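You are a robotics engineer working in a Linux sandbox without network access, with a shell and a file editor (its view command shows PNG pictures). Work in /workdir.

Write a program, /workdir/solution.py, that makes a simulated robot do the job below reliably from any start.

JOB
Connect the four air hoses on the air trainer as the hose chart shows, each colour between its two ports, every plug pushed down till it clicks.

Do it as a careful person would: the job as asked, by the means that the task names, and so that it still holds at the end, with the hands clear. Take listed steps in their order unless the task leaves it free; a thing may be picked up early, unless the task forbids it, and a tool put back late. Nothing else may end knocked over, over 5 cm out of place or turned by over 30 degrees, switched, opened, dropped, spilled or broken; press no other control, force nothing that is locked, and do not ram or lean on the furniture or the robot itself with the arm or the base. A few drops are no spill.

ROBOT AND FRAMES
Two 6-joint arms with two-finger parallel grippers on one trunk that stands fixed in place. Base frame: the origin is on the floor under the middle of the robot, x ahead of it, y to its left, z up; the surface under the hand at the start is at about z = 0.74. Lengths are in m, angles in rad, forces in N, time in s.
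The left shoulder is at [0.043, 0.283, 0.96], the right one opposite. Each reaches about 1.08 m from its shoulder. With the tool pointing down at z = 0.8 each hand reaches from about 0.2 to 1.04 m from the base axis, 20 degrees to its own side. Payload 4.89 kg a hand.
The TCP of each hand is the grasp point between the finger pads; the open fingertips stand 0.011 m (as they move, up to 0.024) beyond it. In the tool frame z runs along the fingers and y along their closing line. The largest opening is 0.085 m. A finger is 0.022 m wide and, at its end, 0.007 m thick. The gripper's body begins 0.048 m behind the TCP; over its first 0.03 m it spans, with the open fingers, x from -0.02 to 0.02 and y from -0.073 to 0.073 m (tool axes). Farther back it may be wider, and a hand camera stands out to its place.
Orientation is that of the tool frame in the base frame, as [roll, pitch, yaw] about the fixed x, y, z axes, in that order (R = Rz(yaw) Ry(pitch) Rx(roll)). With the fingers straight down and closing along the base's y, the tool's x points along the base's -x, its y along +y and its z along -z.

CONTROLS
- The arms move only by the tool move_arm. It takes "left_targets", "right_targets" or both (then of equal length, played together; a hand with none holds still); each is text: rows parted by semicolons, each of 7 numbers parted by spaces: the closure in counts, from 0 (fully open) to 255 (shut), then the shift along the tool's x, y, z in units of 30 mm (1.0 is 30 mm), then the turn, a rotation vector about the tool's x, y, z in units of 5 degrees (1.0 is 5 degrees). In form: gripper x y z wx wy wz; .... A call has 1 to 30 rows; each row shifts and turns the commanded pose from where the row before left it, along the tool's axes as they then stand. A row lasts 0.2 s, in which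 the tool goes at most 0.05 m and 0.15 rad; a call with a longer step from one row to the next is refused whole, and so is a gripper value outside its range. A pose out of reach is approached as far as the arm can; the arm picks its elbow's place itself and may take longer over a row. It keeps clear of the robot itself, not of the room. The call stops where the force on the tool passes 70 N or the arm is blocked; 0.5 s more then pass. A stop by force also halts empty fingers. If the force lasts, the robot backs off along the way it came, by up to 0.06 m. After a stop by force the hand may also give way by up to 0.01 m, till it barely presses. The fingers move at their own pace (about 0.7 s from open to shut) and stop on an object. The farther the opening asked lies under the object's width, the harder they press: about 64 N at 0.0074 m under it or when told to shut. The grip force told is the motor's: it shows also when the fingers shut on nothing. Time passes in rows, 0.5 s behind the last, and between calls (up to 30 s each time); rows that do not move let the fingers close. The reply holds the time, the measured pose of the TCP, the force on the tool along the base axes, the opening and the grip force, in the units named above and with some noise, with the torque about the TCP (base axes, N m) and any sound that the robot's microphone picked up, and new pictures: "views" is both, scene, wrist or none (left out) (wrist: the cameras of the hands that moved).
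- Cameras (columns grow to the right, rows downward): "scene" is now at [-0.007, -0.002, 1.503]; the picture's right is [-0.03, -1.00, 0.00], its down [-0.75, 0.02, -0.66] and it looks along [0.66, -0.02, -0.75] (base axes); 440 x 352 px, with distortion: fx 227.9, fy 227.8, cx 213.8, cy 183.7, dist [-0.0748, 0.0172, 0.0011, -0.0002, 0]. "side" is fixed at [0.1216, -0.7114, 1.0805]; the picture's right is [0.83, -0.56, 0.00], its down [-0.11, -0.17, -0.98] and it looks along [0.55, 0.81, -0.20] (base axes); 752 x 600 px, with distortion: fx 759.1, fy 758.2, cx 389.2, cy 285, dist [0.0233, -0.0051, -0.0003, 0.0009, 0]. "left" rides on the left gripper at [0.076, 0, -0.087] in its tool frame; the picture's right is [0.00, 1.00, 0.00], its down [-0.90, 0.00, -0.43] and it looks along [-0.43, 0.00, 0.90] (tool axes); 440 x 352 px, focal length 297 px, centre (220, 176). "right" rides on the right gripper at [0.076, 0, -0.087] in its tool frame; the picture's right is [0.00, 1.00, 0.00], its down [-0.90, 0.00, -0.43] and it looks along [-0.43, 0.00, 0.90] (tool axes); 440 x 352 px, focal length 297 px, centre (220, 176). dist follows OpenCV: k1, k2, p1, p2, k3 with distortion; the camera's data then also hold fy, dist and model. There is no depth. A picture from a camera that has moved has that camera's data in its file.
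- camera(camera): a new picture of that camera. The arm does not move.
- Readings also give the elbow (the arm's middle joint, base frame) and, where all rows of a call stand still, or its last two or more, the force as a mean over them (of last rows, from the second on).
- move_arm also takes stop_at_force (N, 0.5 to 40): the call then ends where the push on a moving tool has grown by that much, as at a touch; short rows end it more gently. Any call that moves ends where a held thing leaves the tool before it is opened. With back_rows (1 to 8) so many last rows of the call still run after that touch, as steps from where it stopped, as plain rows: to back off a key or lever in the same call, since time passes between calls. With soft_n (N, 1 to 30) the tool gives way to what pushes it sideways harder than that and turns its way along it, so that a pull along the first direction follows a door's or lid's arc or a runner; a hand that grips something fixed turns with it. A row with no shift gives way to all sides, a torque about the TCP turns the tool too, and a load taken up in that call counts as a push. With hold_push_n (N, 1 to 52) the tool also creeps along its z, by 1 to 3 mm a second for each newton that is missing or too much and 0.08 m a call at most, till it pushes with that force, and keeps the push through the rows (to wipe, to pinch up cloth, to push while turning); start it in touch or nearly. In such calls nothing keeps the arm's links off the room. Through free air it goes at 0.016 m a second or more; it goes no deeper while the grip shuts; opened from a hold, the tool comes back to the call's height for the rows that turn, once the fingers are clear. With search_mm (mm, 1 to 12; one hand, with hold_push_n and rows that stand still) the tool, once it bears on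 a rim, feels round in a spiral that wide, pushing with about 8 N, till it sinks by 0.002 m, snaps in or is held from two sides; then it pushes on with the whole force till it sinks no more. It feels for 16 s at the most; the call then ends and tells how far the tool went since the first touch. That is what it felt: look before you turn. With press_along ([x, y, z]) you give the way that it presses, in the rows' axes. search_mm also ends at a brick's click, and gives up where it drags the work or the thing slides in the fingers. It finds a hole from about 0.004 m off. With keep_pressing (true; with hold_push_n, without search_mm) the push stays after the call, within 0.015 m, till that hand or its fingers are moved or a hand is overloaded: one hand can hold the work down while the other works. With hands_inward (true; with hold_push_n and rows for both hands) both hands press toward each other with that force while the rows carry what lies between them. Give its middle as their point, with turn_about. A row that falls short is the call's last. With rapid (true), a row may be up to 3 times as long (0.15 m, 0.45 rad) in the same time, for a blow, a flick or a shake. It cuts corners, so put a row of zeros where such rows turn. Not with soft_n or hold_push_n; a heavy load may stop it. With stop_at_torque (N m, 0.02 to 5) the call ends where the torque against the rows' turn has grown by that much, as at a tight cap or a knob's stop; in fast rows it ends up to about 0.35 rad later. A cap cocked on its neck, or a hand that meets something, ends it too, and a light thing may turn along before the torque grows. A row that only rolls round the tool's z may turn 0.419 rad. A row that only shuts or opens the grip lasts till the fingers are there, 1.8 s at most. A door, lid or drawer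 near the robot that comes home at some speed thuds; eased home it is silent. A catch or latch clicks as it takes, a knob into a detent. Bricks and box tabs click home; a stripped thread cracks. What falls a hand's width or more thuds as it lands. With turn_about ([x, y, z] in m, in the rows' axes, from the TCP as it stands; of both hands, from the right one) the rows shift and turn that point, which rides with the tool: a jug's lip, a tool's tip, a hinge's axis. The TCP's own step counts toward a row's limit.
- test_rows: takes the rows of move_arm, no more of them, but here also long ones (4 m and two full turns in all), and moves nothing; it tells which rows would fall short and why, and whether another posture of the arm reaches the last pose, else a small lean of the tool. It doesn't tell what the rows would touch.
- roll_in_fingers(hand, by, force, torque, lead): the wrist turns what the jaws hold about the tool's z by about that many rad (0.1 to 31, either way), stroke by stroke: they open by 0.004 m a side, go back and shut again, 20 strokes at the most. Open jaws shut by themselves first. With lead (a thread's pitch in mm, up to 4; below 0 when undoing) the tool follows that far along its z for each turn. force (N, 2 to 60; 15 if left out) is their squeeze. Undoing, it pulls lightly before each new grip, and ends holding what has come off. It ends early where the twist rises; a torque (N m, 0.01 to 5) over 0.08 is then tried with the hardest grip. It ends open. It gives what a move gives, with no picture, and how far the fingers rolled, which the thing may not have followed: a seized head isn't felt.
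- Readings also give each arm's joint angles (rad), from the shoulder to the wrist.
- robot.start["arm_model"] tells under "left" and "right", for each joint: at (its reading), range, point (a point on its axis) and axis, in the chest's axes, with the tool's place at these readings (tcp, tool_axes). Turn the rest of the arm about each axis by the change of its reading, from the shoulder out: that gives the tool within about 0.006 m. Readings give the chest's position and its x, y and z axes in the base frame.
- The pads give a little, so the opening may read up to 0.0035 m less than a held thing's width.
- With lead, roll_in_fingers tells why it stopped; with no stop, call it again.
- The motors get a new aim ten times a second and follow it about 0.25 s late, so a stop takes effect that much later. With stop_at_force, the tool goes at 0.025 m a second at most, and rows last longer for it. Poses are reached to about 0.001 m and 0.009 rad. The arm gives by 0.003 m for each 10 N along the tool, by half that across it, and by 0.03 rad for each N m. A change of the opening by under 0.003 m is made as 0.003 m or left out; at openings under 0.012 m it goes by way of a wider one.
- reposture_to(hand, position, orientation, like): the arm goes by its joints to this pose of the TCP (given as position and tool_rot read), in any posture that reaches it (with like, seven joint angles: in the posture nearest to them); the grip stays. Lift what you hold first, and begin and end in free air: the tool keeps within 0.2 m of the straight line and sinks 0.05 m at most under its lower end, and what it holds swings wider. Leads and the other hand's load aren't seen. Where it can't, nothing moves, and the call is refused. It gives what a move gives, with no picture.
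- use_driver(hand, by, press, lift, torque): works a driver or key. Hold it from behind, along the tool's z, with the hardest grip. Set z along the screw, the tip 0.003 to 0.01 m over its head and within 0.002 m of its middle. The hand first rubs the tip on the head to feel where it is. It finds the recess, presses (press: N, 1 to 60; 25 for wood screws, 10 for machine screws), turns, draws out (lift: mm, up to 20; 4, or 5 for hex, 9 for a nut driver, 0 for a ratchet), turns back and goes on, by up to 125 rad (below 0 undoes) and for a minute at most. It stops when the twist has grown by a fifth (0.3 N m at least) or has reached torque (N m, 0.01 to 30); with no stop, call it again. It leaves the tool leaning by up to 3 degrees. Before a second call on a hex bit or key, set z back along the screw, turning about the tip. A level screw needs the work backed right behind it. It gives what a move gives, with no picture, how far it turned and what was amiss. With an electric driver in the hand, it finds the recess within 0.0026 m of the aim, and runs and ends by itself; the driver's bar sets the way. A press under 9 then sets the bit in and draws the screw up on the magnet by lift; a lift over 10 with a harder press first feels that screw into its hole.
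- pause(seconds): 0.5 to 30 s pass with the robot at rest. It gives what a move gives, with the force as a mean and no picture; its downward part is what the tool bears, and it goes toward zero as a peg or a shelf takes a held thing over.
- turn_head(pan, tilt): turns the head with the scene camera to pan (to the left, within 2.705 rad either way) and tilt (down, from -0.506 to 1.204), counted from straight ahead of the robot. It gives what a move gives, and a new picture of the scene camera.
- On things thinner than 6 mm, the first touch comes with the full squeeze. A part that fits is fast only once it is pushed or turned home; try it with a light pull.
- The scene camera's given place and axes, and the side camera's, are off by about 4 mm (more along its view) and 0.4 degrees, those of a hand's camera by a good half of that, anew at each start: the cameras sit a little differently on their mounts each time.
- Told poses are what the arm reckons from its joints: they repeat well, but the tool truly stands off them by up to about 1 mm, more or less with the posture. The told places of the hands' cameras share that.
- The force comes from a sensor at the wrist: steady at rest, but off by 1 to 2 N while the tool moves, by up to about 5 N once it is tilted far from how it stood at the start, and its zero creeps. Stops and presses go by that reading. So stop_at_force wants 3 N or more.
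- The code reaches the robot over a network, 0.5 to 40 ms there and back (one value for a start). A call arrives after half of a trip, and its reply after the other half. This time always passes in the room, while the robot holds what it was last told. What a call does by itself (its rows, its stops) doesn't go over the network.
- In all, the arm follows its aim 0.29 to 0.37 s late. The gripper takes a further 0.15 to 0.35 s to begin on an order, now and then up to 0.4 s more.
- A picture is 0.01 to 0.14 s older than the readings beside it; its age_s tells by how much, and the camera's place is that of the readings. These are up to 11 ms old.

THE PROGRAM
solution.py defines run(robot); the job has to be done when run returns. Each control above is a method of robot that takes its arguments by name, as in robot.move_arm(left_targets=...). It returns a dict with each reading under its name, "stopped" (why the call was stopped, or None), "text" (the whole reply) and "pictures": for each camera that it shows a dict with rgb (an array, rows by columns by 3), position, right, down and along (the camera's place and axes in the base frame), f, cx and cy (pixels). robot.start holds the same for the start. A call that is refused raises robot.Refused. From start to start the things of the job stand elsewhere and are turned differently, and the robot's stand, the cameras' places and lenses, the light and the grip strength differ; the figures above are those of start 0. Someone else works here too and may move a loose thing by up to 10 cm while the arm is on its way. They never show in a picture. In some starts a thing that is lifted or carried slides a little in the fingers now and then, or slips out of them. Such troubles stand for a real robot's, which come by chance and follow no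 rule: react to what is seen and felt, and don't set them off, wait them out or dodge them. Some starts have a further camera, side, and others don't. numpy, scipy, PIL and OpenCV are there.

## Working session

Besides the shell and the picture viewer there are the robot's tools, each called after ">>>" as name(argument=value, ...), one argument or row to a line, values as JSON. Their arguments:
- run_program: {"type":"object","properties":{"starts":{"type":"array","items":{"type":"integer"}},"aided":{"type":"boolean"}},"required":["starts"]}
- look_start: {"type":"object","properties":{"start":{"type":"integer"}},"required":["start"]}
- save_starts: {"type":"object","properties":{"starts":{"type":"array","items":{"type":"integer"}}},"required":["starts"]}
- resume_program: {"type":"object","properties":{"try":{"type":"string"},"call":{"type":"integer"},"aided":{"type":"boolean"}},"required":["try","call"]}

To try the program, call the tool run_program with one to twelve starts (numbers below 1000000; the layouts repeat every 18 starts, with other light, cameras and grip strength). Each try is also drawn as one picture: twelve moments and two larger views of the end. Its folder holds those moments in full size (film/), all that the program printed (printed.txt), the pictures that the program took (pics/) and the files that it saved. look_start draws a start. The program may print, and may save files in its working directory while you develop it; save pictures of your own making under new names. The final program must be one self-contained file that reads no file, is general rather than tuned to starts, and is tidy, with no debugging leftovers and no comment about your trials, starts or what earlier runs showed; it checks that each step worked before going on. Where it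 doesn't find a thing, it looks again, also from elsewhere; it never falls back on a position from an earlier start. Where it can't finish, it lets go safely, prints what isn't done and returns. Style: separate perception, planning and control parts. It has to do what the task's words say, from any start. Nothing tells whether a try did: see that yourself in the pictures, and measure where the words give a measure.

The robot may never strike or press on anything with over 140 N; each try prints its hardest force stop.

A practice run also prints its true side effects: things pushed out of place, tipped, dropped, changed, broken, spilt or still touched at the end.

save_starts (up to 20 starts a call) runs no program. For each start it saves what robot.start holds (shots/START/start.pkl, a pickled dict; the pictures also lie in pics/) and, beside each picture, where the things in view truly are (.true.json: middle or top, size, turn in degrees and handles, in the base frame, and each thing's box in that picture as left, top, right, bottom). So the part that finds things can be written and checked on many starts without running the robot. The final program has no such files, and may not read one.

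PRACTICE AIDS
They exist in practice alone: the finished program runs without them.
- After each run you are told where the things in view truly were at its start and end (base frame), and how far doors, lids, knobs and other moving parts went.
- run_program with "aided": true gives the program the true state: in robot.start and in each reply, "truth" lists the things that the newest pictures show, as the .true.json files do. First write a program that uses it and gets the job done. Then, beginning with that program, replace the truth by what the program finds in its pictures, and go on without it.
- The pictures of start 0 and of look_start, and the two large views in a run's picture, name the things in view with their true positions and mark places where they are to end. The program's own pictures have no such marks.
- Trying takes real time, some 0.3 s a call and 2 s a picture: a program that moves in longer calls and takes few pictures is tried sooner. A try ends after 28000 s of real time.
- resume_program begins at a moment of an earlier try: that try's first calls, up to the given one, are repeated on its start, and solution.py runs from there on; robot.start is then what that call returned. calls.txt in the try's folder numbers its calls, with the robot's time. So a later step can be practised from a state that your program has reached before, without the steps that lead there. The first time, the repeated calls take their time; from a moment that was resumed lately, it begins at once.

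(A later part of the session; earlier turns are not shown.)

```bash
cd /workdir/dev; wc -l parts/*.py dbg.py; cat b.sh; cat parts/p1_model.py parts/p2_board.py
```

```text
  242 parts/p1_model.py
  209 parts/p2_board.py
  304 parts/p3_plug.py
  190 parts/p5_arm.py
  197 parts/p6_plan.py
  137 parts/p7_rig.py
  372 parts/p8_job.py
   75 dbg.py
 1726 total
#!/bin/sh
cd /workdir/dev; cat parts/p*.py dbg.py > ../solution.py; python3 -m py_compile ../solution.py
"""Connect the four air hoses of the air trainer as its hose chart shows.

Each plug is picked up with the hand leaning along it, tipped upright, measured in the fingers
with the hand's camera and pushed into its port till it clicks.

Unless said otherwise, places are in the trainer's frame: the origin is on the table under the
middle of its plate, x points to the chart, y to the left and z up. Lengths are in m.
"""
import itertools
from dataclasses import dataclass

import cv2
import numpy as np
from scipy.optimize import least_squares
from scipy.spatial import cKDTree
from scipy.spatial.transform import Rotation

# ======================================================================================
# Geometry, and the shapes of the things and of the hand
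# ======================================================================================

UP = np.array([0.0, 0.0, 1.0])
HANDS = ("left", "right")
SIDE = {"left": 1, "right": -1}
OTHER = {"left": "right", "right": "left"}
COLOURS = ("blue", "yellow", "red", "green")

ROUGH_TABLE_HEIGHT = 0.74
PLATE_TOP = 0.008
PORT_HEIGHT = 0.040
PORTS = {name: np.array([x, y, PORT_HEIGHT]) for name, (x, y) in {
    "SUPPLY": (-0.035, 0.185), "P": (-0.04, 0.02), "A": (-0.04, -0.025), "B": (-0.04, -0.07),
    "IN": (0.04, 0.115), "OUT": (0.04, 0.045), "REAR": (0.04, -0.03), "FRONT": (0.04, -0.14),
}.items()}

# Boxes as (lowest corner, highest corner).
TRAINER = {
    "plate": ((-0.073, -0.22, 0), (0.075, 0.22, PLATE_TOP)),
    "valve": ((-0.067, -0.125, 0), (-0.022, 0.043, PORT_HEIGHT)),
    "solenoid": ((-0.06, -0.166, 0), (-0.03, -0.125, 0.037)),
    "supply": ((-0.064, 0.161, 0), (-0.017, 0.209, PORT_HEIGHT)),
    "regulator": ((0.013, 0.025, 0), (0.058, 0.135, PORT_HEIGHT)),
    "gauge": ((0.025, 0.065, 0), (0.055, 0.095, 0.05)),
    "rear cap": ((0.013, -0.047, 0), (0.058, -0.013, PORT_HEIGHT)),
    "front cap": ((0.013, -0.157, 0), (0.058, -0.123, PORT_HEIGHT)),
    "barrel": ((0.026, -0.123, 0), (0.054, -0.047, 0.038)),
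    "rod": ((0.032, -0.212, 0), (0.048, -0.157, 0.032)),
}
# The wall behind the table and the next work place on it, which the arms keep out of.
KEEP_OUT = (
    ((0.30, -2.0, 0), (2.0, 2.0, 2.0)),
    ((-0.24, 0.44, 0), (0.30, 2.0, 0.13)),
    ((-0.30, 0.56, 0), (0.30, 2.0, 0.35)),
    ((0.07, 0.39, 0), (0.30, 2.0, 0.28)),
)
WORK_AREA = ((-0.55, -0.47), (0.10, 0.44))

# The chart leans back behind the trainer; its diagram is a plan of the trainer to scale.
CHART_FOOT = np.array([0.0825, 0.0, 0.0])
CHART_SLOPE = np.array([np.sin(np.pi / 6), 0.0, np.cos(np.pi / 6)])
CHART_NORMAL = np.array([-CHART_SLOPE[2], 0.0, CHART_SLOPE[0]])
CHART_HALF_WIDTH, CHART_HEIGHT = 0.21, 0.265
DIAGRAM_MIDDLE, DIAGRAM_SCALE = 0.1995, 0.885
CHART_COLOURED = (((0.047, 0.121), (0.147, 0.194)), ((0.152, 0.246), (-0.135, 0.177)))

STEM_LENGTH, STEM_RADIUS = 0.011, 0.003
HEX_LENGTH, BODY_LENGTH = 0.022, 0.028
PLUG_RADIUS, PLUG_HALF_FLATS, NECK_RADIUS = 0.00866, 0.0075, 0.0045
HOSE_LENGTH, HOSE_RADIUS = 0.27, 0.002

FULL_OPENING = 0.085
FINGER_HALF_WIDTH, FINGER_THICKNESS, PAD_LENGTH = 0.011, 0.007, 0.0375
CAMERA_PLACE = np.array([0.076, 0.0, -0.087])
CAMERA_LOOK = np.array([-0.43, 0.0, 0.903])

FINGER_SETBACK = 0.003     # from a held plug's shoulder back to the fingertips
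CATCH_HEIGHT = 0.0045      # from a port up to the shoulder of a plug that has yet to click
TRAVEL_GAP = 0.004         # that the empty fingers keep from the room on their way
HOVER = 0.028              # from a port up to the shoulder, where the held plug is measured
LANDING_DISTANCE = 0.24    # from a port to where the other plug of its hose is laid down
RESTING_DISTANCE = 0.19    # and to where a held plug is laid down to be taken anew
HARDEST_PUSH = 52.0        # N
HARDEST_TUG = 12.0         # N, on a hose that is carried
LEAST_IN_VIEW = 0.00012    # m^2 of a plug that a picture must show to count
# The hoses are connected from left to right, the hand on the right and the slack on the left.
FIRST_HEADING = np.radians(80)           # of the fingers, at the first port of a hose
SECOND_HEADINGS = np.radians([60, 90])   # their range at its second port
LANDING_HEADING, RESTING_HEADING = np.radians(165), np.radians(205)   # from a port to a plug laid down
# Where the stem feels for a port, as (along the fingers, across them). A hand's camera tells
# least about how far from it the plug is, and the hose tends to tip the stem toward the hand.
SEARCH_PATTERN = 0.001 * np.array([(0.8, 0), (3, 0), (-1.4, 0), (5.2, 0), (1.5, 1.8), (1.5, -1.8),
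                                   (7.4, 0), (-3.6, 0), (1.5, 3.8), (1.5, -3.8), (9.6, 0), (-5.8, 0)])


def unit(vector):
    vector = np.asarray(vector, float)
    return vector / np.maximum(np.linalg.norm(vector, axis=-1, keepdims=True), 1e-12)


def level(angle):
    """The horizontal unit vector at this angle from x."""
    return np.array([np.cos(angle), np.sin(angle), 0.0])


def wrap(angle):
    return (angle + np.pi) % (2 * np.pi) - np.pi


def turn(rotation_vector):
    return Rotation.from_rotvec(rotation_vector).as_matrix()


def rotation_vector(matrix):
    return Rotation.from_matrix(matrix).as_rotvec()


def make_pose(position, axes):
    pose = np.eye(4)
    pose[:3, :3], pose[:3, 3] = axes, position
    return pose


def axes_from(z_axis, rough_x):
    z_axis = unit(z_axis)
    y_axis = unit(np.cross(z_axis, rough_x))
    return np.column_stack([np.cross(y_axis, z_axis), y_axis, z_axis])


def apply(pose, points):
    return np.asarray(points) @ pose[:3, :3].T + pose[:3, 3]


def shifted(pose, shift):
    return make_pose(pose[:3, 3] + shift, pose[:3, :3])


def box_corners(low, high):
    return np.array(list(itertools.product(*zip(low, high))))


def box_distance(points, boxes):
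    """Signed distance from each point to the nearest of the boxes."""
    nearest = np.full(points.shape[:-1], np.inf)
    for low, high in boxes:
        excess = np.maximum(np.subtract(low, points), np.subtract(points, high))
        outside = np.linalg.norm(np.maximum(excess, 0), axis=-1)
        nearest = np.minimum(nearest, outside + np.minimum(excess.max(axis=-1), 0))
    return nearest


def chart_distance(points):
    excess = np.stack([(points - CHART_FOOT) @ CHART_NORMAL,
                       np.abs(points[..., 1]) - CHART_HALF_WIDTH,
                       points[..., 2] - CHART_HEIGHT], axis=-1)
    return excess.max(axis=-1)


def support_height(points):
    """Height of the table or the trainer under each point."""
    height = np.zeros(points.shape[:-1])
    for low, high in TRAINER.values():
        over = ((points[..., :2] >= low[:2]) & (points[..., :2] <= high[:2])).all(axis=-1)
        height = np.where(over, np.maximum(height, high[2]), height)
    return height


def in_work_area(points):
    return ((points[..., :2] > WORK_AREA[0]) & (points[..., :2] < WORK_AREA[1])).all(axis=-1)


def fingertip_reach(opening):
    """How far the fingertips stand beyond the TCP; they swing on a link as they close."""
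    return np.sqrt(0.05715 ** 2 - (opening / 2 - 0.0049) ** 2) - 0.0328


def finger_solids(opening):
    """Corner points, in the tool frame, of convex solids that make up both fingers."""
    tip, inner = fingertip_reach(opening), opening / 2
    pad = [(inner, tip), (inner + FINGER_THICKNESS, tip),
           (inner, tip - PAD_LENGTH), (inner + 0.013, tip - PAD_LENGTH)]
    links = [(inner, tip - PAD_LENGTH), (inner + 0.022, tip - PAD_LENGTH),
             (inner + 0.042, tip - 0.066), (0.075, -0.07), (0.004, -0.07)]
    return [np.array([(x, side * y, z) for y, z in outline for x in (-half_width, half_width)])
            for side in (-1, 1)
            for outline, half_width in ((pad, FINGER_HALF_WIDTH), (links, 0.017))]


@dataclass
class Plug:
    """A plug, by the middle of the face that its stem stands on and the way the stem points."""
    colour: str
    shoulder: np.ndarray
    axis: np.ndarray
    corner: np.ndarray = None   # from the axis to one edge of the hexagon
    match: float = 0.0          # how well its outline fits the pictures, 0 to 1

    def __post_init__(self):
        rough = np.cross(self.axis, UP + [0.01, 0.02, 0]) if self.corner is None else self.corner
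        self.corner = axes_from(self.axis, rough)[:, 0]

    def along(self, distance):
        """The point(s) on the axis this far ahead of the shoulder."""
        return self.shoulder + np.multiply.outer(distance, self.axis)

    @property
    def middle(self):
        return self.along(-BODY_LENGTH / 2)

    @property
    def slant(self):
        """How far it is from level or from standing on its stem, whichever is nearer (a sine)."""
        return self.axis[2] if self.axis[2] > -0.707 else np.hypot(*self.axis[:2])

    @property
    def port(self):
        """The name of the port that it stands in, or None."""
        near = [name for name, port in PORTS.items() if np.linalg.norm(self.along(0.004) - port) < 0.009]
        return near[0] if near and self.axis[2] < -0.85 else None

    def slid(self, distance):
        return Plug(self.colour, self.along(distance), self.axis, self.corner)

    def rings(self, *sections):
        """The corners of hexagons around the axis, each given as (distance ahead, radius)."""
        angles = np.arange(6) * np.pi / 3
        spokes = (np.outer(np.cos(angles), self.corner)
                  + np.outer(np.sin(angles), np.cross(self.axis, self.corner)))
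        return np.vstack([self.along(distance) + radius * spokes for distance, radius in sections])

    def body(self):
        return self.rings((0, PLUG_RADIUS), (-HEX_LENGTH, PLUG_RADIUS), (-BODY_LENGTH, NECK_RADIUS))

    def moved(self, pose):
        axes = pose[:3, :3]
        return Plug(self.colour, apply(pose, self.shoulder), axes @ self.axis, axes @ self.corner,
                    self.match)


class Setback(Exception):
    """A step did not work; the job goes on from a new look."""


# ======================================================================================
# Perception
# ======================================================================================

def ramp(value, zero_at, one_at):
    return np.clip((value - zero_at) / (one_at - zero_at), 0, 1)


def told_camera_pose(data):
    return make_pose(data["position"], np.column_stack([data["right"], data["down"], data["along"]]))


class Picture:
    """A picture with its camera's pose and, for a hand camera, the hand's pose and opening."""

    def __init__(self, data, pose, tool=None, opening=None):
        self.pose, self.tool, self.opening = pose, tool, opening
        self.focal = np.array([data["f"], data.get("fy", data["f"])])
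        self.centre = np.array([data["cx"], data["cy"]]) - 0.5
        rgb = np.ascontiguousarray(data["rgb"])
        if data.get("dist") is not None:
            lens = np.array([[self.focal[0], 0, self.centre[0]],
                             [0, self.focal[1], self.centre[1]], [0, 0, 1]])
            rgb = cv2.undistort(rgb, lens, np.asarray(data["dist"], float))
        self.rgb = cv2.GaussianBlur(rgb.astype(np.float32), (0, 0), 0.6)
        self.log = np.log(self.rgb + 6)
        self.free = np.ones(rgb.shape[:2], np.float32)
        if tool is not None:
            self.hide([apply(tool, solid) for solid in finger_solids(opening)], 3)

    @property
    def position(self):
        return self.pose[:3, 3]

    def project(self, points):
        local = (np.asarray(points) - self.position) @ self.pose[:3, :3]
        return local[..., :2] / np.maximum(local[..., 2:], 1e-3) * self.focal + self.centre

    def rays(self, pixels):
        flat = (np.asarray(pixels, float) - self.centre) / self.focal
        return unit(np.concatenate([flat, np.ones_like(flat[..., :1])], axis=-1) @ self.pose[:3, :3].T)

    def scale_at(self, points):
        """Pixels to the metre at these points."""
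        return self.focal[0] / np.maximum((points - self.position) @ self.pose[:3, 2], 1e-3)

    def sample(self, image, points):
        """The image's values where a 2-d array of points shows in it; 0 outside."""
        pixels = self.project(points).astype(np.float32)
        return cv2.remap(image, pixels[..., 0], pixels[..., 1], cv2.INTER_LINEAR)

    def shows(self, point):
        return self.sample(self.free, np.reshape(point, (1, 1, 3)))[0, 0] > 0.5

    def cover(self, solids, margin=0):
        """Mask of the pixels that these convex solids cover."""
        mask = np.zeros(self.free.shape, np.uint8)
        for corners in solids:
            pixels = np.round(np.clip(self.project(corners), -4000, 4000)).astype(np.int32)
            cv2.fillConvexPoly(mask, cv2.convexHull(pixels), 1)
        size = 2 * margin + 1
        return cv2.dilate(mask, cv2.getStructuringElement(cv2.MORPH_ELLIPSE, (size, size))) > 0

    def hide(self, solids, margin):
        self.free[self.cover(solids, margin)] = 0


# ---- the trainer and its chart ----

def plane_grid(xs, ys, z):
    return np.stack([*np.meshgrid(xs, ys, indexing="ij"), np.full((len(xs), len(ys)), z)], axis=-1)


def trainer_features(log):
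    """Brightness, blueness and greenness, weighted to count about alike."""
    red, green, blue = np.moveaxis(log, -1, 0)
    return np.dstack([0.5 * green, blue - red, 3 * (green - (red + blue) / 2)]).astype(np.float32)


def trainer_template(picture, middle, yaw, step):
    """How the trainer would look at this place, on the plane of its ports."""
    paints = {"plate": (170, 150, 130), "valve": (60, 85, 110), "supply": (135, 105, 55),
              "barrel": (170, 165, 165), "gauge": (190, 170, 160), "rod": (130, 115, 100)}
    half = np.round(np.array([0.14, 0.26]) / step).astype(int)
    canvas = np.full((*(2 * half + 1), 3), (78, 95, 78), np.float32)
    axes = turn(yaw * UP)
    camera = picture.position - middle
    chart = CHART_FOOT + [(s * CHART_SLOPE[0], y, s * CHART_SLOPE[2])
                          for s in (0, 0.3) for y in (-CHART_HALF_WIDTH, CHART_HALF_WIDTH)]
    solids = [(chart, (205, 190, 175))]
    solids += [(box_corners(*box), paints.get(name, (55, 52, 52))) for name, box in TRAINER.items()]
    for corners, paint in solids:
        corners = (corners - PORT_HEIGHT * UP) @ axes.T
        flat = camera + (corners - camera) * (camera[2] / (camera[2] - corners[:, 2:]))
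        pixels = np.round(flat[:, :2] / step + half).astype(np.int32)[:, ::-1]
        cv2.fillConvexPoly(canvas, cv2.convexHull(np.ascontiguousarray(pixels)), paint)
    return trainer_features(np.log(cv2.GaussianBlur(canvas, (0, 0), 0.8))), half


def find_trainer(picture, around, reach, height):
    """The trainer's rough pose in the picture's frame, and how well it matches (up to 1).

    It is sought within reach of the point around, on a table of the given height.
    """
    step, top = 0.004, height + PORT_HEIGHT
    xs = around[0] + np.arange(-reach - 0.14, reach + 0.14, step)
    ys = around[1] + np.arange(-reach - 0.26, reach + 0.26, step)
    grid = plane_grid(xs, ys, top)
    plan = trainer_features(picture.sample(picture.log, grid))
    seen = picture.sample(picture.free, grid) > 0.99
    if not seen.any():
        return None, 0.0
    plan[~seen] = np.median(plan[seen], axis=0)
    best_pose, best_match = None, 0.0
    for yaw in np.radians(np.arange(-40, 41, 2)):
        template, half = trainer_template(picture, np.array([*around[:2], top]), yaw, step)
        _, match, _, (column, row) = cv2.minMaxLoc(
            cv2.matchTemplate(plan, template, cv2.TM_CCOEFF_NORMED))
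        if match > best_match:
            place = [xs[row + half[0]], ys[column + half[1]], height]
            best_pose, best_match = make_pose(place, turn(yaw * UP)), match
    return best_pose, best_match


def find_port(picture, name, reach):
    """Where the port's brass ring shows, as a point at port height within reach of its place."""
    step, port = 0.0004, PORTS[name]
    sight = unit(port - picture.position)
    if picture.scale_at(port) * -sight[2] < 450:
        return None

    def window(half_width):
        offsets = np.arange(-round(half_width / step), round(half_width / step) + 1) * step
        return plane_grid(offsets, offsets, 0)

    radius = np.linalg.norm(window(0.0116), axis=-1)
    template = (radius > 0.0048) if name == "SUPPLY" else (radius > 0.0063) & (radius < 0.0095)
    template = cv2.GaussianBlur(template.astype(np.float32), (0, 0), 2)
    grid = window(0.0116 + reach) + port
    brass = picture.sample(picture.log[..., 0] - picture.log[..., 2], grid)
    score = cv2.matchTemplate(brass, template, cv2.TM_CCOEFF_NORMED)
    _, best, _, (column, row) = cv2.minMaxLoc(score)
    if best < 0.6 or not (0 < row < len(score) - 1 and 0 < column < len(score) - 1):
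        return None
    peak = [(line[0] - line[2]) / (2 * (line[0] - 2 * line[1] + line[2]) - 1e-9)
            for line in (score[row - 1:row + 2, column], score[row, column - 1:column + 2])]
    found = port + step * np.append(np.add((row, column), peak) - (len(score) - 1) / 2, 0)
    return found if picture.sample(picture.free, window(0.01) + found).min() > 0.5 else None


def fit_ports(shots, frame):
    """Fit the trainer's pose and the camera's mount to the ports seen in one hand's shots.

    A shot is (camera data, tool pose in the base frame, opening). Gives the trainer's pose as
    this arm reckons it, the mount, and how many sightings agree with them.
    """
    def unpack(values):
        return frame @ make_pose(values[:3], turn(values[3] * UP)), make_pose(values[4:7], turn(values[7:]))

    def misses(values):
        trainer, mount = unpack(values)
        errors = [np.zeros((0, 2))]
        for data, picture, ports, pixels in sightings:
            picture.pose = np.linalg.inv(trainer) @ told_camera_pose(data) @ mount
            errors.append(picture.project(ports) - pixels)
        return np.vstack(errors)

    def residuals(values):
        mount_spread = np.array([0.0015, 0.0015, 0.003, 0.004, 0.004, 0.004])
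        return np.concatenate([misses(values).ravel() / 0.25, values[4:] / mount_spread])

    values = np.zeros(10)
    for reach in (0.02, 0.008, 0.004):
        trainer, mount = unpack(values)
        from_base = np.linalg.inv(trainer)
        sightings = []
        for data, tool, opening in shots:
            picture = Picture(data, from_base @ told_camera_pose(data) @ mount, from_base @ tool, opening)
            found = {name: find_port(picture, name, reach) for name in PORTS}
            names = [name for name in PORTS if found[name] is not None]
            if names:
                sightings.append((data, picture, np.array([PORTS[name] for name in names]),
                                  picture.project([found[name] for name in names])))
        values = least_squares(residuals, values, loss="soft_l1", f_scale=1.5, x_scale=0.003).x
    return *unpack(values), int((np.linalg.norm(misses(values), axis=1) < 1.5).sum())


def calibrate(shots, frame):
    """The best of the fits that begin at the rough frame and a little off it."""
    shifts = 0.025 * np.array([(0, 0, 0), (1, 0, 0), (-1, 0, 0), (0, 1, 0), (0, -1, 0)])
    return max((fit_ports(shots, shifted(frame, shift)) for shift in shifts), key=lambda fit: fit[2])


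def read_chart(picture):
    """For each colour, the two ports whose dots have it on the chart; None if it isn't clear."""
    offsets = np.arange(-0.008, 0.0081, 0.001)
    patch = np.multiply.outer(offsets, CHART_SLOPE)[:, None] + np.multiply.outer(offsets, [0, 1, 0])
    wiring = {colour: [] for colour in COLOURS}
    for name, (x, y, _) in PORTS.items():
        dot = CHART_FOOT + (DIAGRAM_MIDDLE + DIAGRAM_SCALE * x) * CHART_SLOPE + [0, DIAGRAM_SCALE * y, 0]
        shares = {colour: picture.sample(colour_share(picture.log, colour), dot + patch).mean()
                  for colour in COLOURS}
        runner_up, colour = sorted(shares, key=shares.get)[-2:]
        if shares[colour] < max(0.1, 3 * shares[runner_up]):
            return None
        wiring[colour].append(name)
    return wiring if all(len(ports) == 2 for ports in wiring.values()) else None
```

```bash
cd /workdir/dev; cat parts/p3_plug.py; ls parts
```

```text
# ---- hoses and plugs ----

def matte_log(rgb):
    """The logarithm of a picture with the lamp's warm gloss taken off."""
    gloss = np.array([1.0, 0.94, 0.88], np.float32)
    return np.log(rgb - gloss * np.maximum(((rgb - 50) / gloss).min(axis=-1, keepdims=True), 0) + 6)


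def colour_share(log, colour, strict=False):
    """How surely each pixel has this hose colour, 0 to 1, from the ratios of its channels.

    Where strict, the duller blue of the valve and yellow of brass don't count.
    """
    red, blue = log[..., 0] - log[..., 1], log[..., 2] - log[..., 1]
    if colour == "red":
        share = ramp(red, 0.3, 0.6) * ramp(red + blue, 0.05, 0.35)
    elif colour == "yellow":
        share = ramp(-blue - 0.25 * strict, 0.6, 1.0) * ramp(red, -0.1, 0.05) * ramp(red, 0.7, 0.55)
    elif colour == "green":
        share = ramp(-red - blue, 0.6, 1.0) * ramp(-red, 0.15, 0.35) * ramp(-blue, 0.15, 0.3)
    else:
        share = np.where(strict, ramp(blue - red, 0.8, 1.0), ramp(blue - red, 0.45, 0.8))
        share = share * ramp(blue, 0.03, 0.18)
    return (share * ramp(log.max(axis=-1), 3.2, 3.5)).astype(np.float32)


def range_to_room(eye, rays):
    """How far each ray goes till it meets the table, the trainer or the chart."""
    inverse = 1 / np.where(np.abs(rays) < 1e-6, 1e-6, rays)
    nearest = np.where(rays[..., 2] < 0, -eye[2] * inverse[..., 2], 2.0)
    for box in TRAINER.values():
        first, second = ((np.asarray(corner) - eye) * inverse for corner in box)
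        enter, leave = np.minimum(first, second).max(axis=-1), np.maximum(first, second).min(axis=-1)
        nearest = np.where((enter < leave) & (enter > 0), np.minimum(enter, nearest), nearest)
    to_chart = ((CHART_FOOT - eye) @ CHART_NORMAL) / np.minimum(rays @ CHART_NORMAL, -1e-6)
    on_chart = (chart_distance(eye + to_chart[..., None] * rays) < 0.001) & (to_chart > 0)
    return np.minimum(np.where(on_chart, np.minimum(to_chart, nearest), nearest), 2.0)


class HosePicture(Picture):
    """A hand camera's picture in the trainer's frame, with the share of each hose colour."""

    def __init__(self, data, pose, tool, opening):
        super().__init__(data, pose, tool, opening)
        height, width = self.free.shape
        pixels = np.stack(np.meshgrid(np.arange(0, width, 2), np.arange(0, height, 2)), axis=-1) + 0.5
        self.range = cv2.resize(range_to_room(self.position, self.rays(pixels)).astype(np.float32),
                                (width, height), interpolation=cv2.INTER_NEAREST)
        valve = self.cover([box_corners(*TRAINER["valve"])], 3)
        brass = self.cover([box_corners(*TRAINER["supply"])]
                           + [box_corners(port - [0.01, 0.01, 0], port + [0.01, 0.01, 0])
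                              for port in PORTS.values()], 2)
        strict = {"blue": valve, "yellow": brass}
        matte = matte_log(self.rgb)
        self.shares = np.dstack([colour_share(matte, colour, strict.get(colour, False)) for colour in COLOURS])
        self.hide([CHART_FOOT + np.array([up * CHART_SLOPE + [0, y, 0] for up in ups for y in ys])
                   for ups, ys in CHART_COLOURED], 1)

    def share(self, colour):
        return np.ascontiguousarray(self.shares[..., COLOURS.index(colour)])

    def sees(self, points, slack=0.003):
        """Which of a 2-d array of points are in view and not behind the fingers or the trainer."""
        offset = points - self.position
        return ((self.sample(self.free, points) > 0.5) & (offset @ self.pose[:3, 2] > 0.03)
                & (np.linalg.norm(offset, axis=-1) < self.sample(self.range, points) + slack))


class Cutout:
    """What one picture shows of a colour around a point, on the plane there that faces it."""

    def __init__(self, picture, colour, centre):
        self.eye, self.colour = picture.position, colour
        self.distance = np.linalg.norm(centre - self.eye)
        self.axes = axes_from(centre - self.eye, picture.pose[:3, 0])
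        offsets = np.arange(-0.036, 0.0361, 0.001)
        flat = plane_grid(offsets, offsets, 0)
        points = centre + flat @ self.axes.T
        shares = picture.sample(picture.shares, points)
        self.image = shares[..., COLOURS.index(colour)]
        others = cv2.dilate(shares.sum(axis=-1) - self.image, np.ones((3, 3), np.uint8))
        self.used = (picture.sees(points, 0.018) & (others < 0.4)
                     & (np.linalg.norm(flat, axis=-1) <= offsets[-1]))
        self.points = flat[self.used][:, :2].astype(np.float32)
        self.pixel = 1 / picture.scale_at(centre)
        self.soften(0)

    def soften(self, blur):
        """Blur both the picture and the outlines that are compared with it."""
        self.edge = 0.55 * np.hypot(blur, max(0.0007, 0.7 * self.pixel))
        image = self.image
        if blur:
            used = self.used.astype(np.float32)
            image = (cv2.GaussianBlur(image * used, (0, 0), blur / 0.001)
                     / np.maximum(cv2.GaussianBlur(used, (0, 0), blur / 0.001), 1e-3))
        self.values = image[self.used]

    def flatten(self, points):
        local = (points - self.eye) @ self.axes
        return (local[:, :2] * (self.distance / local[:, 2:])).astype(np.float32)

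    def outside_body(self, plug):
        outline = cv2.convexHull(self.flatten(plug.body()))[:, 0]
        normals = unit(np.roll(outline, -1, axis=0) - outline)[:, ::-1].astype(np.float32) * np.float32([1, -1])
        return (normals @ self.points.T - (normals * outline).sum(axis=1)[:, None]).max(axis=0)

    def from_axis(self, plug, start, end):
        start, end = self.flatten(plug.along(np.array([start, end])))
        offset, way = self.points - start, end - start
        offset = offset - np.clip(offset @ way / (way @ way + 1e-12), 0, 1)[:, None] * way
        return np.hypot(offset[:, 0], offset[:, 1])

    def compare(self, plug, swell=0.0):
        """The share that the plug and the start of its hose should show, and the share seen."""
        def soft(outside):
            return 0.5 - 0.5 * np.tanh((outside - swell * self.pixel) / (2 * self.edge))

        hose = self.from_axis(plug, -HEX_LENGTH, -BODY_LENGTH - 0.014)
        expected = np.maximum(soft(self.outside_body(plug)),
                              soft(hose - HOSE_RADIUS) - soft(hose + HOSE_RADIUS))
        if self.colour == "yellow":   # the brass stem may or may not pass for yellow
            stem = soft(self.from_axis(plug, 0, STEM_LENGTH - 0.002) - STEM_RADIUS - 0.0005)
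            expected = np.maximum(expected, 0.8 * np.minimum(stem, self.values))
        return expected, self.values

    def match(self, plug, swell=0.0):
        """How well the plug's outline fits, 0 to 1, and the area of it that is in view."""
        expected, seen = self.compare(plug, swell)
        near = self.outside_body(plug) < 0.005
        overlap = np.minimum(expected, seen)[near].sum() / (np.maximum(expected, seen)[near].sum() + 1e-6)
        return overlap, expected[near].sum() * 1e-6


def resting(plug):
    """How far the plug is from lying or standing on what is under it, in units of the usual error."""
    corners = plug.body()
    gap = (corners[:, 2] - support_height(corners)).min()
    return np.array([np.arcsinh(gap / 0.001), np.arcsinh(plug.slant / 0.07)])


def fit_plug(pictures, guess):
    """Move the guess till its outline fits the pictures."""
    cutouts = [Cutout(picture, guess.colour, guess.along(-0.018)) for picture in pictures]
    cutouts = [cutout for cutout in cutouts if len(cutout.points) > 200]
    if not cutouts:
        return Plug(guess.colour, guess.shoulder, guess.axis)

    def varied(values):
        axes = turn(values[3:6] / 0.015)
        middle = guess.middle + values[:3]
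        axis = axes @ guess.axis
        return Plug(guess.colour, middle + axis * BODY_LENGTH / 2, axis, axes @ guess.corner)

    def misfits(values):
        plug, swell = varied(values), values[6] * 1000
        return np.concatenate([np.subtract(*cutout.compare(plug, swell)) * 0.09 / cutout.distance
                               for cutout in cutouts] + [resting(plug), [swell / 0.5]])

    values = np.zeros(7)
    for blur in (0.002, 0.0):
        for cutout in cutouts:
            cutout.soften(blur)
        values = descend(misfits, values, 0.00005)
    plug = varied(values)
    if plug.port:   # the port holds it upright
        plug = Plug(plug.colour, np.append(PORTS[plug.port][:2], plug.shoulder[2]), -UP, plug.corner)
    matches = np.array([cutout.match(plug, values[6] * 1000) for cutout in cutouts])
    in_view = matches[:, 1] > LEAST_IN_VIEW
    plug.match = float(matches[in_view, 0].min()) if in_view.any() else 0.0
    return plug


def descend(misfits, values, step):
    """Damped Gauss-Newton search for the values with the least squared misfits."""
    errors, damping = misfits(values), 1e-3
    for _ in range(12):
        slopes = np.array([misfits(values + change) - errors for change in step * np.eye(len(values))])
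        normal = slopes @ slopes.T
        for _ in range(6):
            move = -step * np.linalg.solve(normal + damping * np.eye(len(values)), slopes @ errors)
            trial = misfits(values + move)
            if trial @ trial < errors @ errors:
                values, errors, damping = values + move, trial, damping / 4
                break
            damping *= 8
        if np.abs(move).max() < step:
            break
    return values


def plug_near(pictures, colour, middle):
    """The plug whose body is at about this point, however it is turned."""
    cutouts = [Cutout(picture, colour, middle) for picture in pictures]
    for cutout in cutouts:
        cutout.soften(0.002)

    def misfit(plug):
        return sum((np.subtract(*cutout.compare(plug)) ** 2).sum() for cutout in cutouts) + 8 * abs(plug.slant)

    axes = [-UP] + [np.cos(dip) * level(heading) - np.sin(dip) * UP
                    for dip in (0, 0.8, -0.6) for heading in np.arange(16) * np.pi / 8]
    guesses = sorted((Plug(colour, middle + 0.013 * axis, axis) for axis in axes), key=misfit)
    reverse = next(guess for guess in guesses if guess.axis @ guesses[0].axis < 0.2)
    fits = [fit_plug(pictures, guess) for guess in (guesses[0], reverse)]
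    for cutout in cutouts:
        cutout.soften(0)
    return min(fits, key=misfit)


def find_plugs(pictures, colour, known=()):
    """The plugs of this colour in the work area, best first, but for the known ones."""
    thick = []
    for picture in pictures:
        radius = 0.0075 * picture.focal[0] / np.median(picture.range)
        disc = cv2.getStructuringElement(cv2.MORPH_ELLIPSE, (2 * round(radius) + 1,) * 2)
        thick.append(cv2.filter2D(picture.share(colour) * picture.free, -1, disc / disc.sum()))
    found = []
    for picture, image in zip(pictures, thick):
        left = np.where(picture.cover([plug.body() for plug in (*known, *found)], 6), 0, image)
        for _ in range(8):
            _, peak, _, pixel = cv2.minMaxLoc(cv2.GaussianBlur(left, (0, 0), 2))
            if peak < 0.55:
                break
            reach = picture.range[pixel[::-1]]
            cv2.circle(left, pixel, round(0.018 * picture.focal[0] / reach), 0, -1)
            points = picture.position + np.outer(reach - np.arange(0.007, 0.16, 0.002), picture.rays(pixel))
            agreement = np.min([np.where(other.sees(points[None]), other.sample(other_image, points[None]), 0.6)[0]
                                for other, other_image in zip(pictures, thick)], axis=0)
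            middle = points[np.argmax(agreement - 2 * np.abs(points[:, 2] - support_height(points) - PLUG_HALF_FLATS))]
            if not in_work_area(middle):
                continue
            plug = plug_near(pictures, colour, middle)
            if plug.match > 0.62 and all(np.linalg.norm(plug.middle - other.middle) > 0.012
                                        for other in (*known, *found)):
                found.append(plug)
                left[picture.cover([plug.body()], 6)] = 0
    return sorted(found, key=lambda plug: -plug.match)


def slide_plug(pictures, plug, reach):
    """The plug, slid along its axis by up to reach till its outline fits the pictures best.

    Gives None where no picture shows enough of it.
    """
    cutouts = [Cutout(picture, plug.colour, plug.along(-0.018)) for picture in pictures]
    cutouts = [cutout for cutout in cutouts if cutout.match(plug)[1] > LEAST_IN_VIEW]
    if not cutouts:
        return None

    def misfit(slide):
        return 8000 * abs(slide) + sum((np.subtract(*cutout.compare(plug.slid(slide))) ** 2).sum()
                                       for cutout in cutouts)

    seen = plug.slid(min(np.arange(-reach, reach, 0.00025), key=misfit))
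    seen.match = float(max(cutout.match(seen)[0] for cutout in cutouts))
    return seen


def fit_held(picture, held):
    """The plug in the fingers, in the tool frame, given about how it lies there; None if unseen."""
    between_pads = np.array([1, 0, 1])
    centred = Plug(held.colour, held.shoulder * between_pads, unit(held.axis * between_pads), held.corner)
    seen = slide_plug([picture], centred.moved(picture.tool), 0.012)
    return seen.moved(np.linalg.inv(picture.tool)) if seen and seen.match > 0.3 else None


def clutter_around(pictures, plug):
    """Points near the plug that hoses or other plugs may take up, carved out from the pictures."""
    across = np.arange(-0.045, 0.0451, 0.0015)
    heights = np.arange(max(0.001, plug.middle[2] - 0.03), plug.middle[2] + 0.035, 0.0015)
    points = np.stack([plane_grid(plug.middle[0] + across, plug.middle[1] + across, z).reshape(-1, 3)
                       for z in heights])
    own = [plug.body(), plug.rings((STEM_LENGTH, STEM_RADIUS), (-BODY_LENGTH - 0.008, STEM_RADIUS))]
    filled, views = np.ones((*points.shape[:2], len(COLOURS))), np.zeros(points.shape[:2])
    for picture in pictures:
        shares = picture.shares.copy()
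        shares[picture.cover(own, 3), COLOURS.index(plug.colour)] = 0
        seen = picture.sees(points)
        filled = np.where(seen[..., None], np.minimum(filled, picture.sample(shares, points)), filled)
        views += seen
    lying = points[..., 2] < support_height(points) + 2 * HOSE_RADIUS
    return points[(filled.max(axis=-1) > 0.4) & (views + lying >= 2)]


class TableMap:
    """How far each place on the table is from the trainer and from hoses that stay there."""

    STEP = 0.004

    def __init__(self, pictures, but_colour):
        grid = plane_grid(*(np.arange(low, high, self.STEP) for low, high in zip(*WORK_AREA)), HOSE_RADIUS)
        taken = (support_height(grid) > 0) | (grid[..., 0] > TRAINER["plate"][1][0])
        for picture in pictures:
            shares = np.delete(picture.shares, COLOURS.index(but_colour), axis=-1).max(axis=-1)
            taken |= picture.sees(grid) & (picture.sample(cv2.dilate(shares, np.ones((3, 3))), grid) > 0.5)
        taken[[0, -1]] = taken[:, [0, -1]] = True
        self.distance = cv2.distanceTransform((~taken).astype(np.uint8), cv2.DIST_L2, 5) * self.STEP

    def room_at(self, points):
        cells = np.round((points[..., :2] - WORK_AREA[0]) / self.STEP).astype(int)
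        cells = np.clip(cells, 0, np.subtract(self.distance.shape, 1))
        return self.distance[cells[..., 0], cells[..., 1]]


p1_model.py
p2_board.py
p3_plug.py
p5_arm.py
p6_plan.py
p7_rig.py
p8_job.py
```

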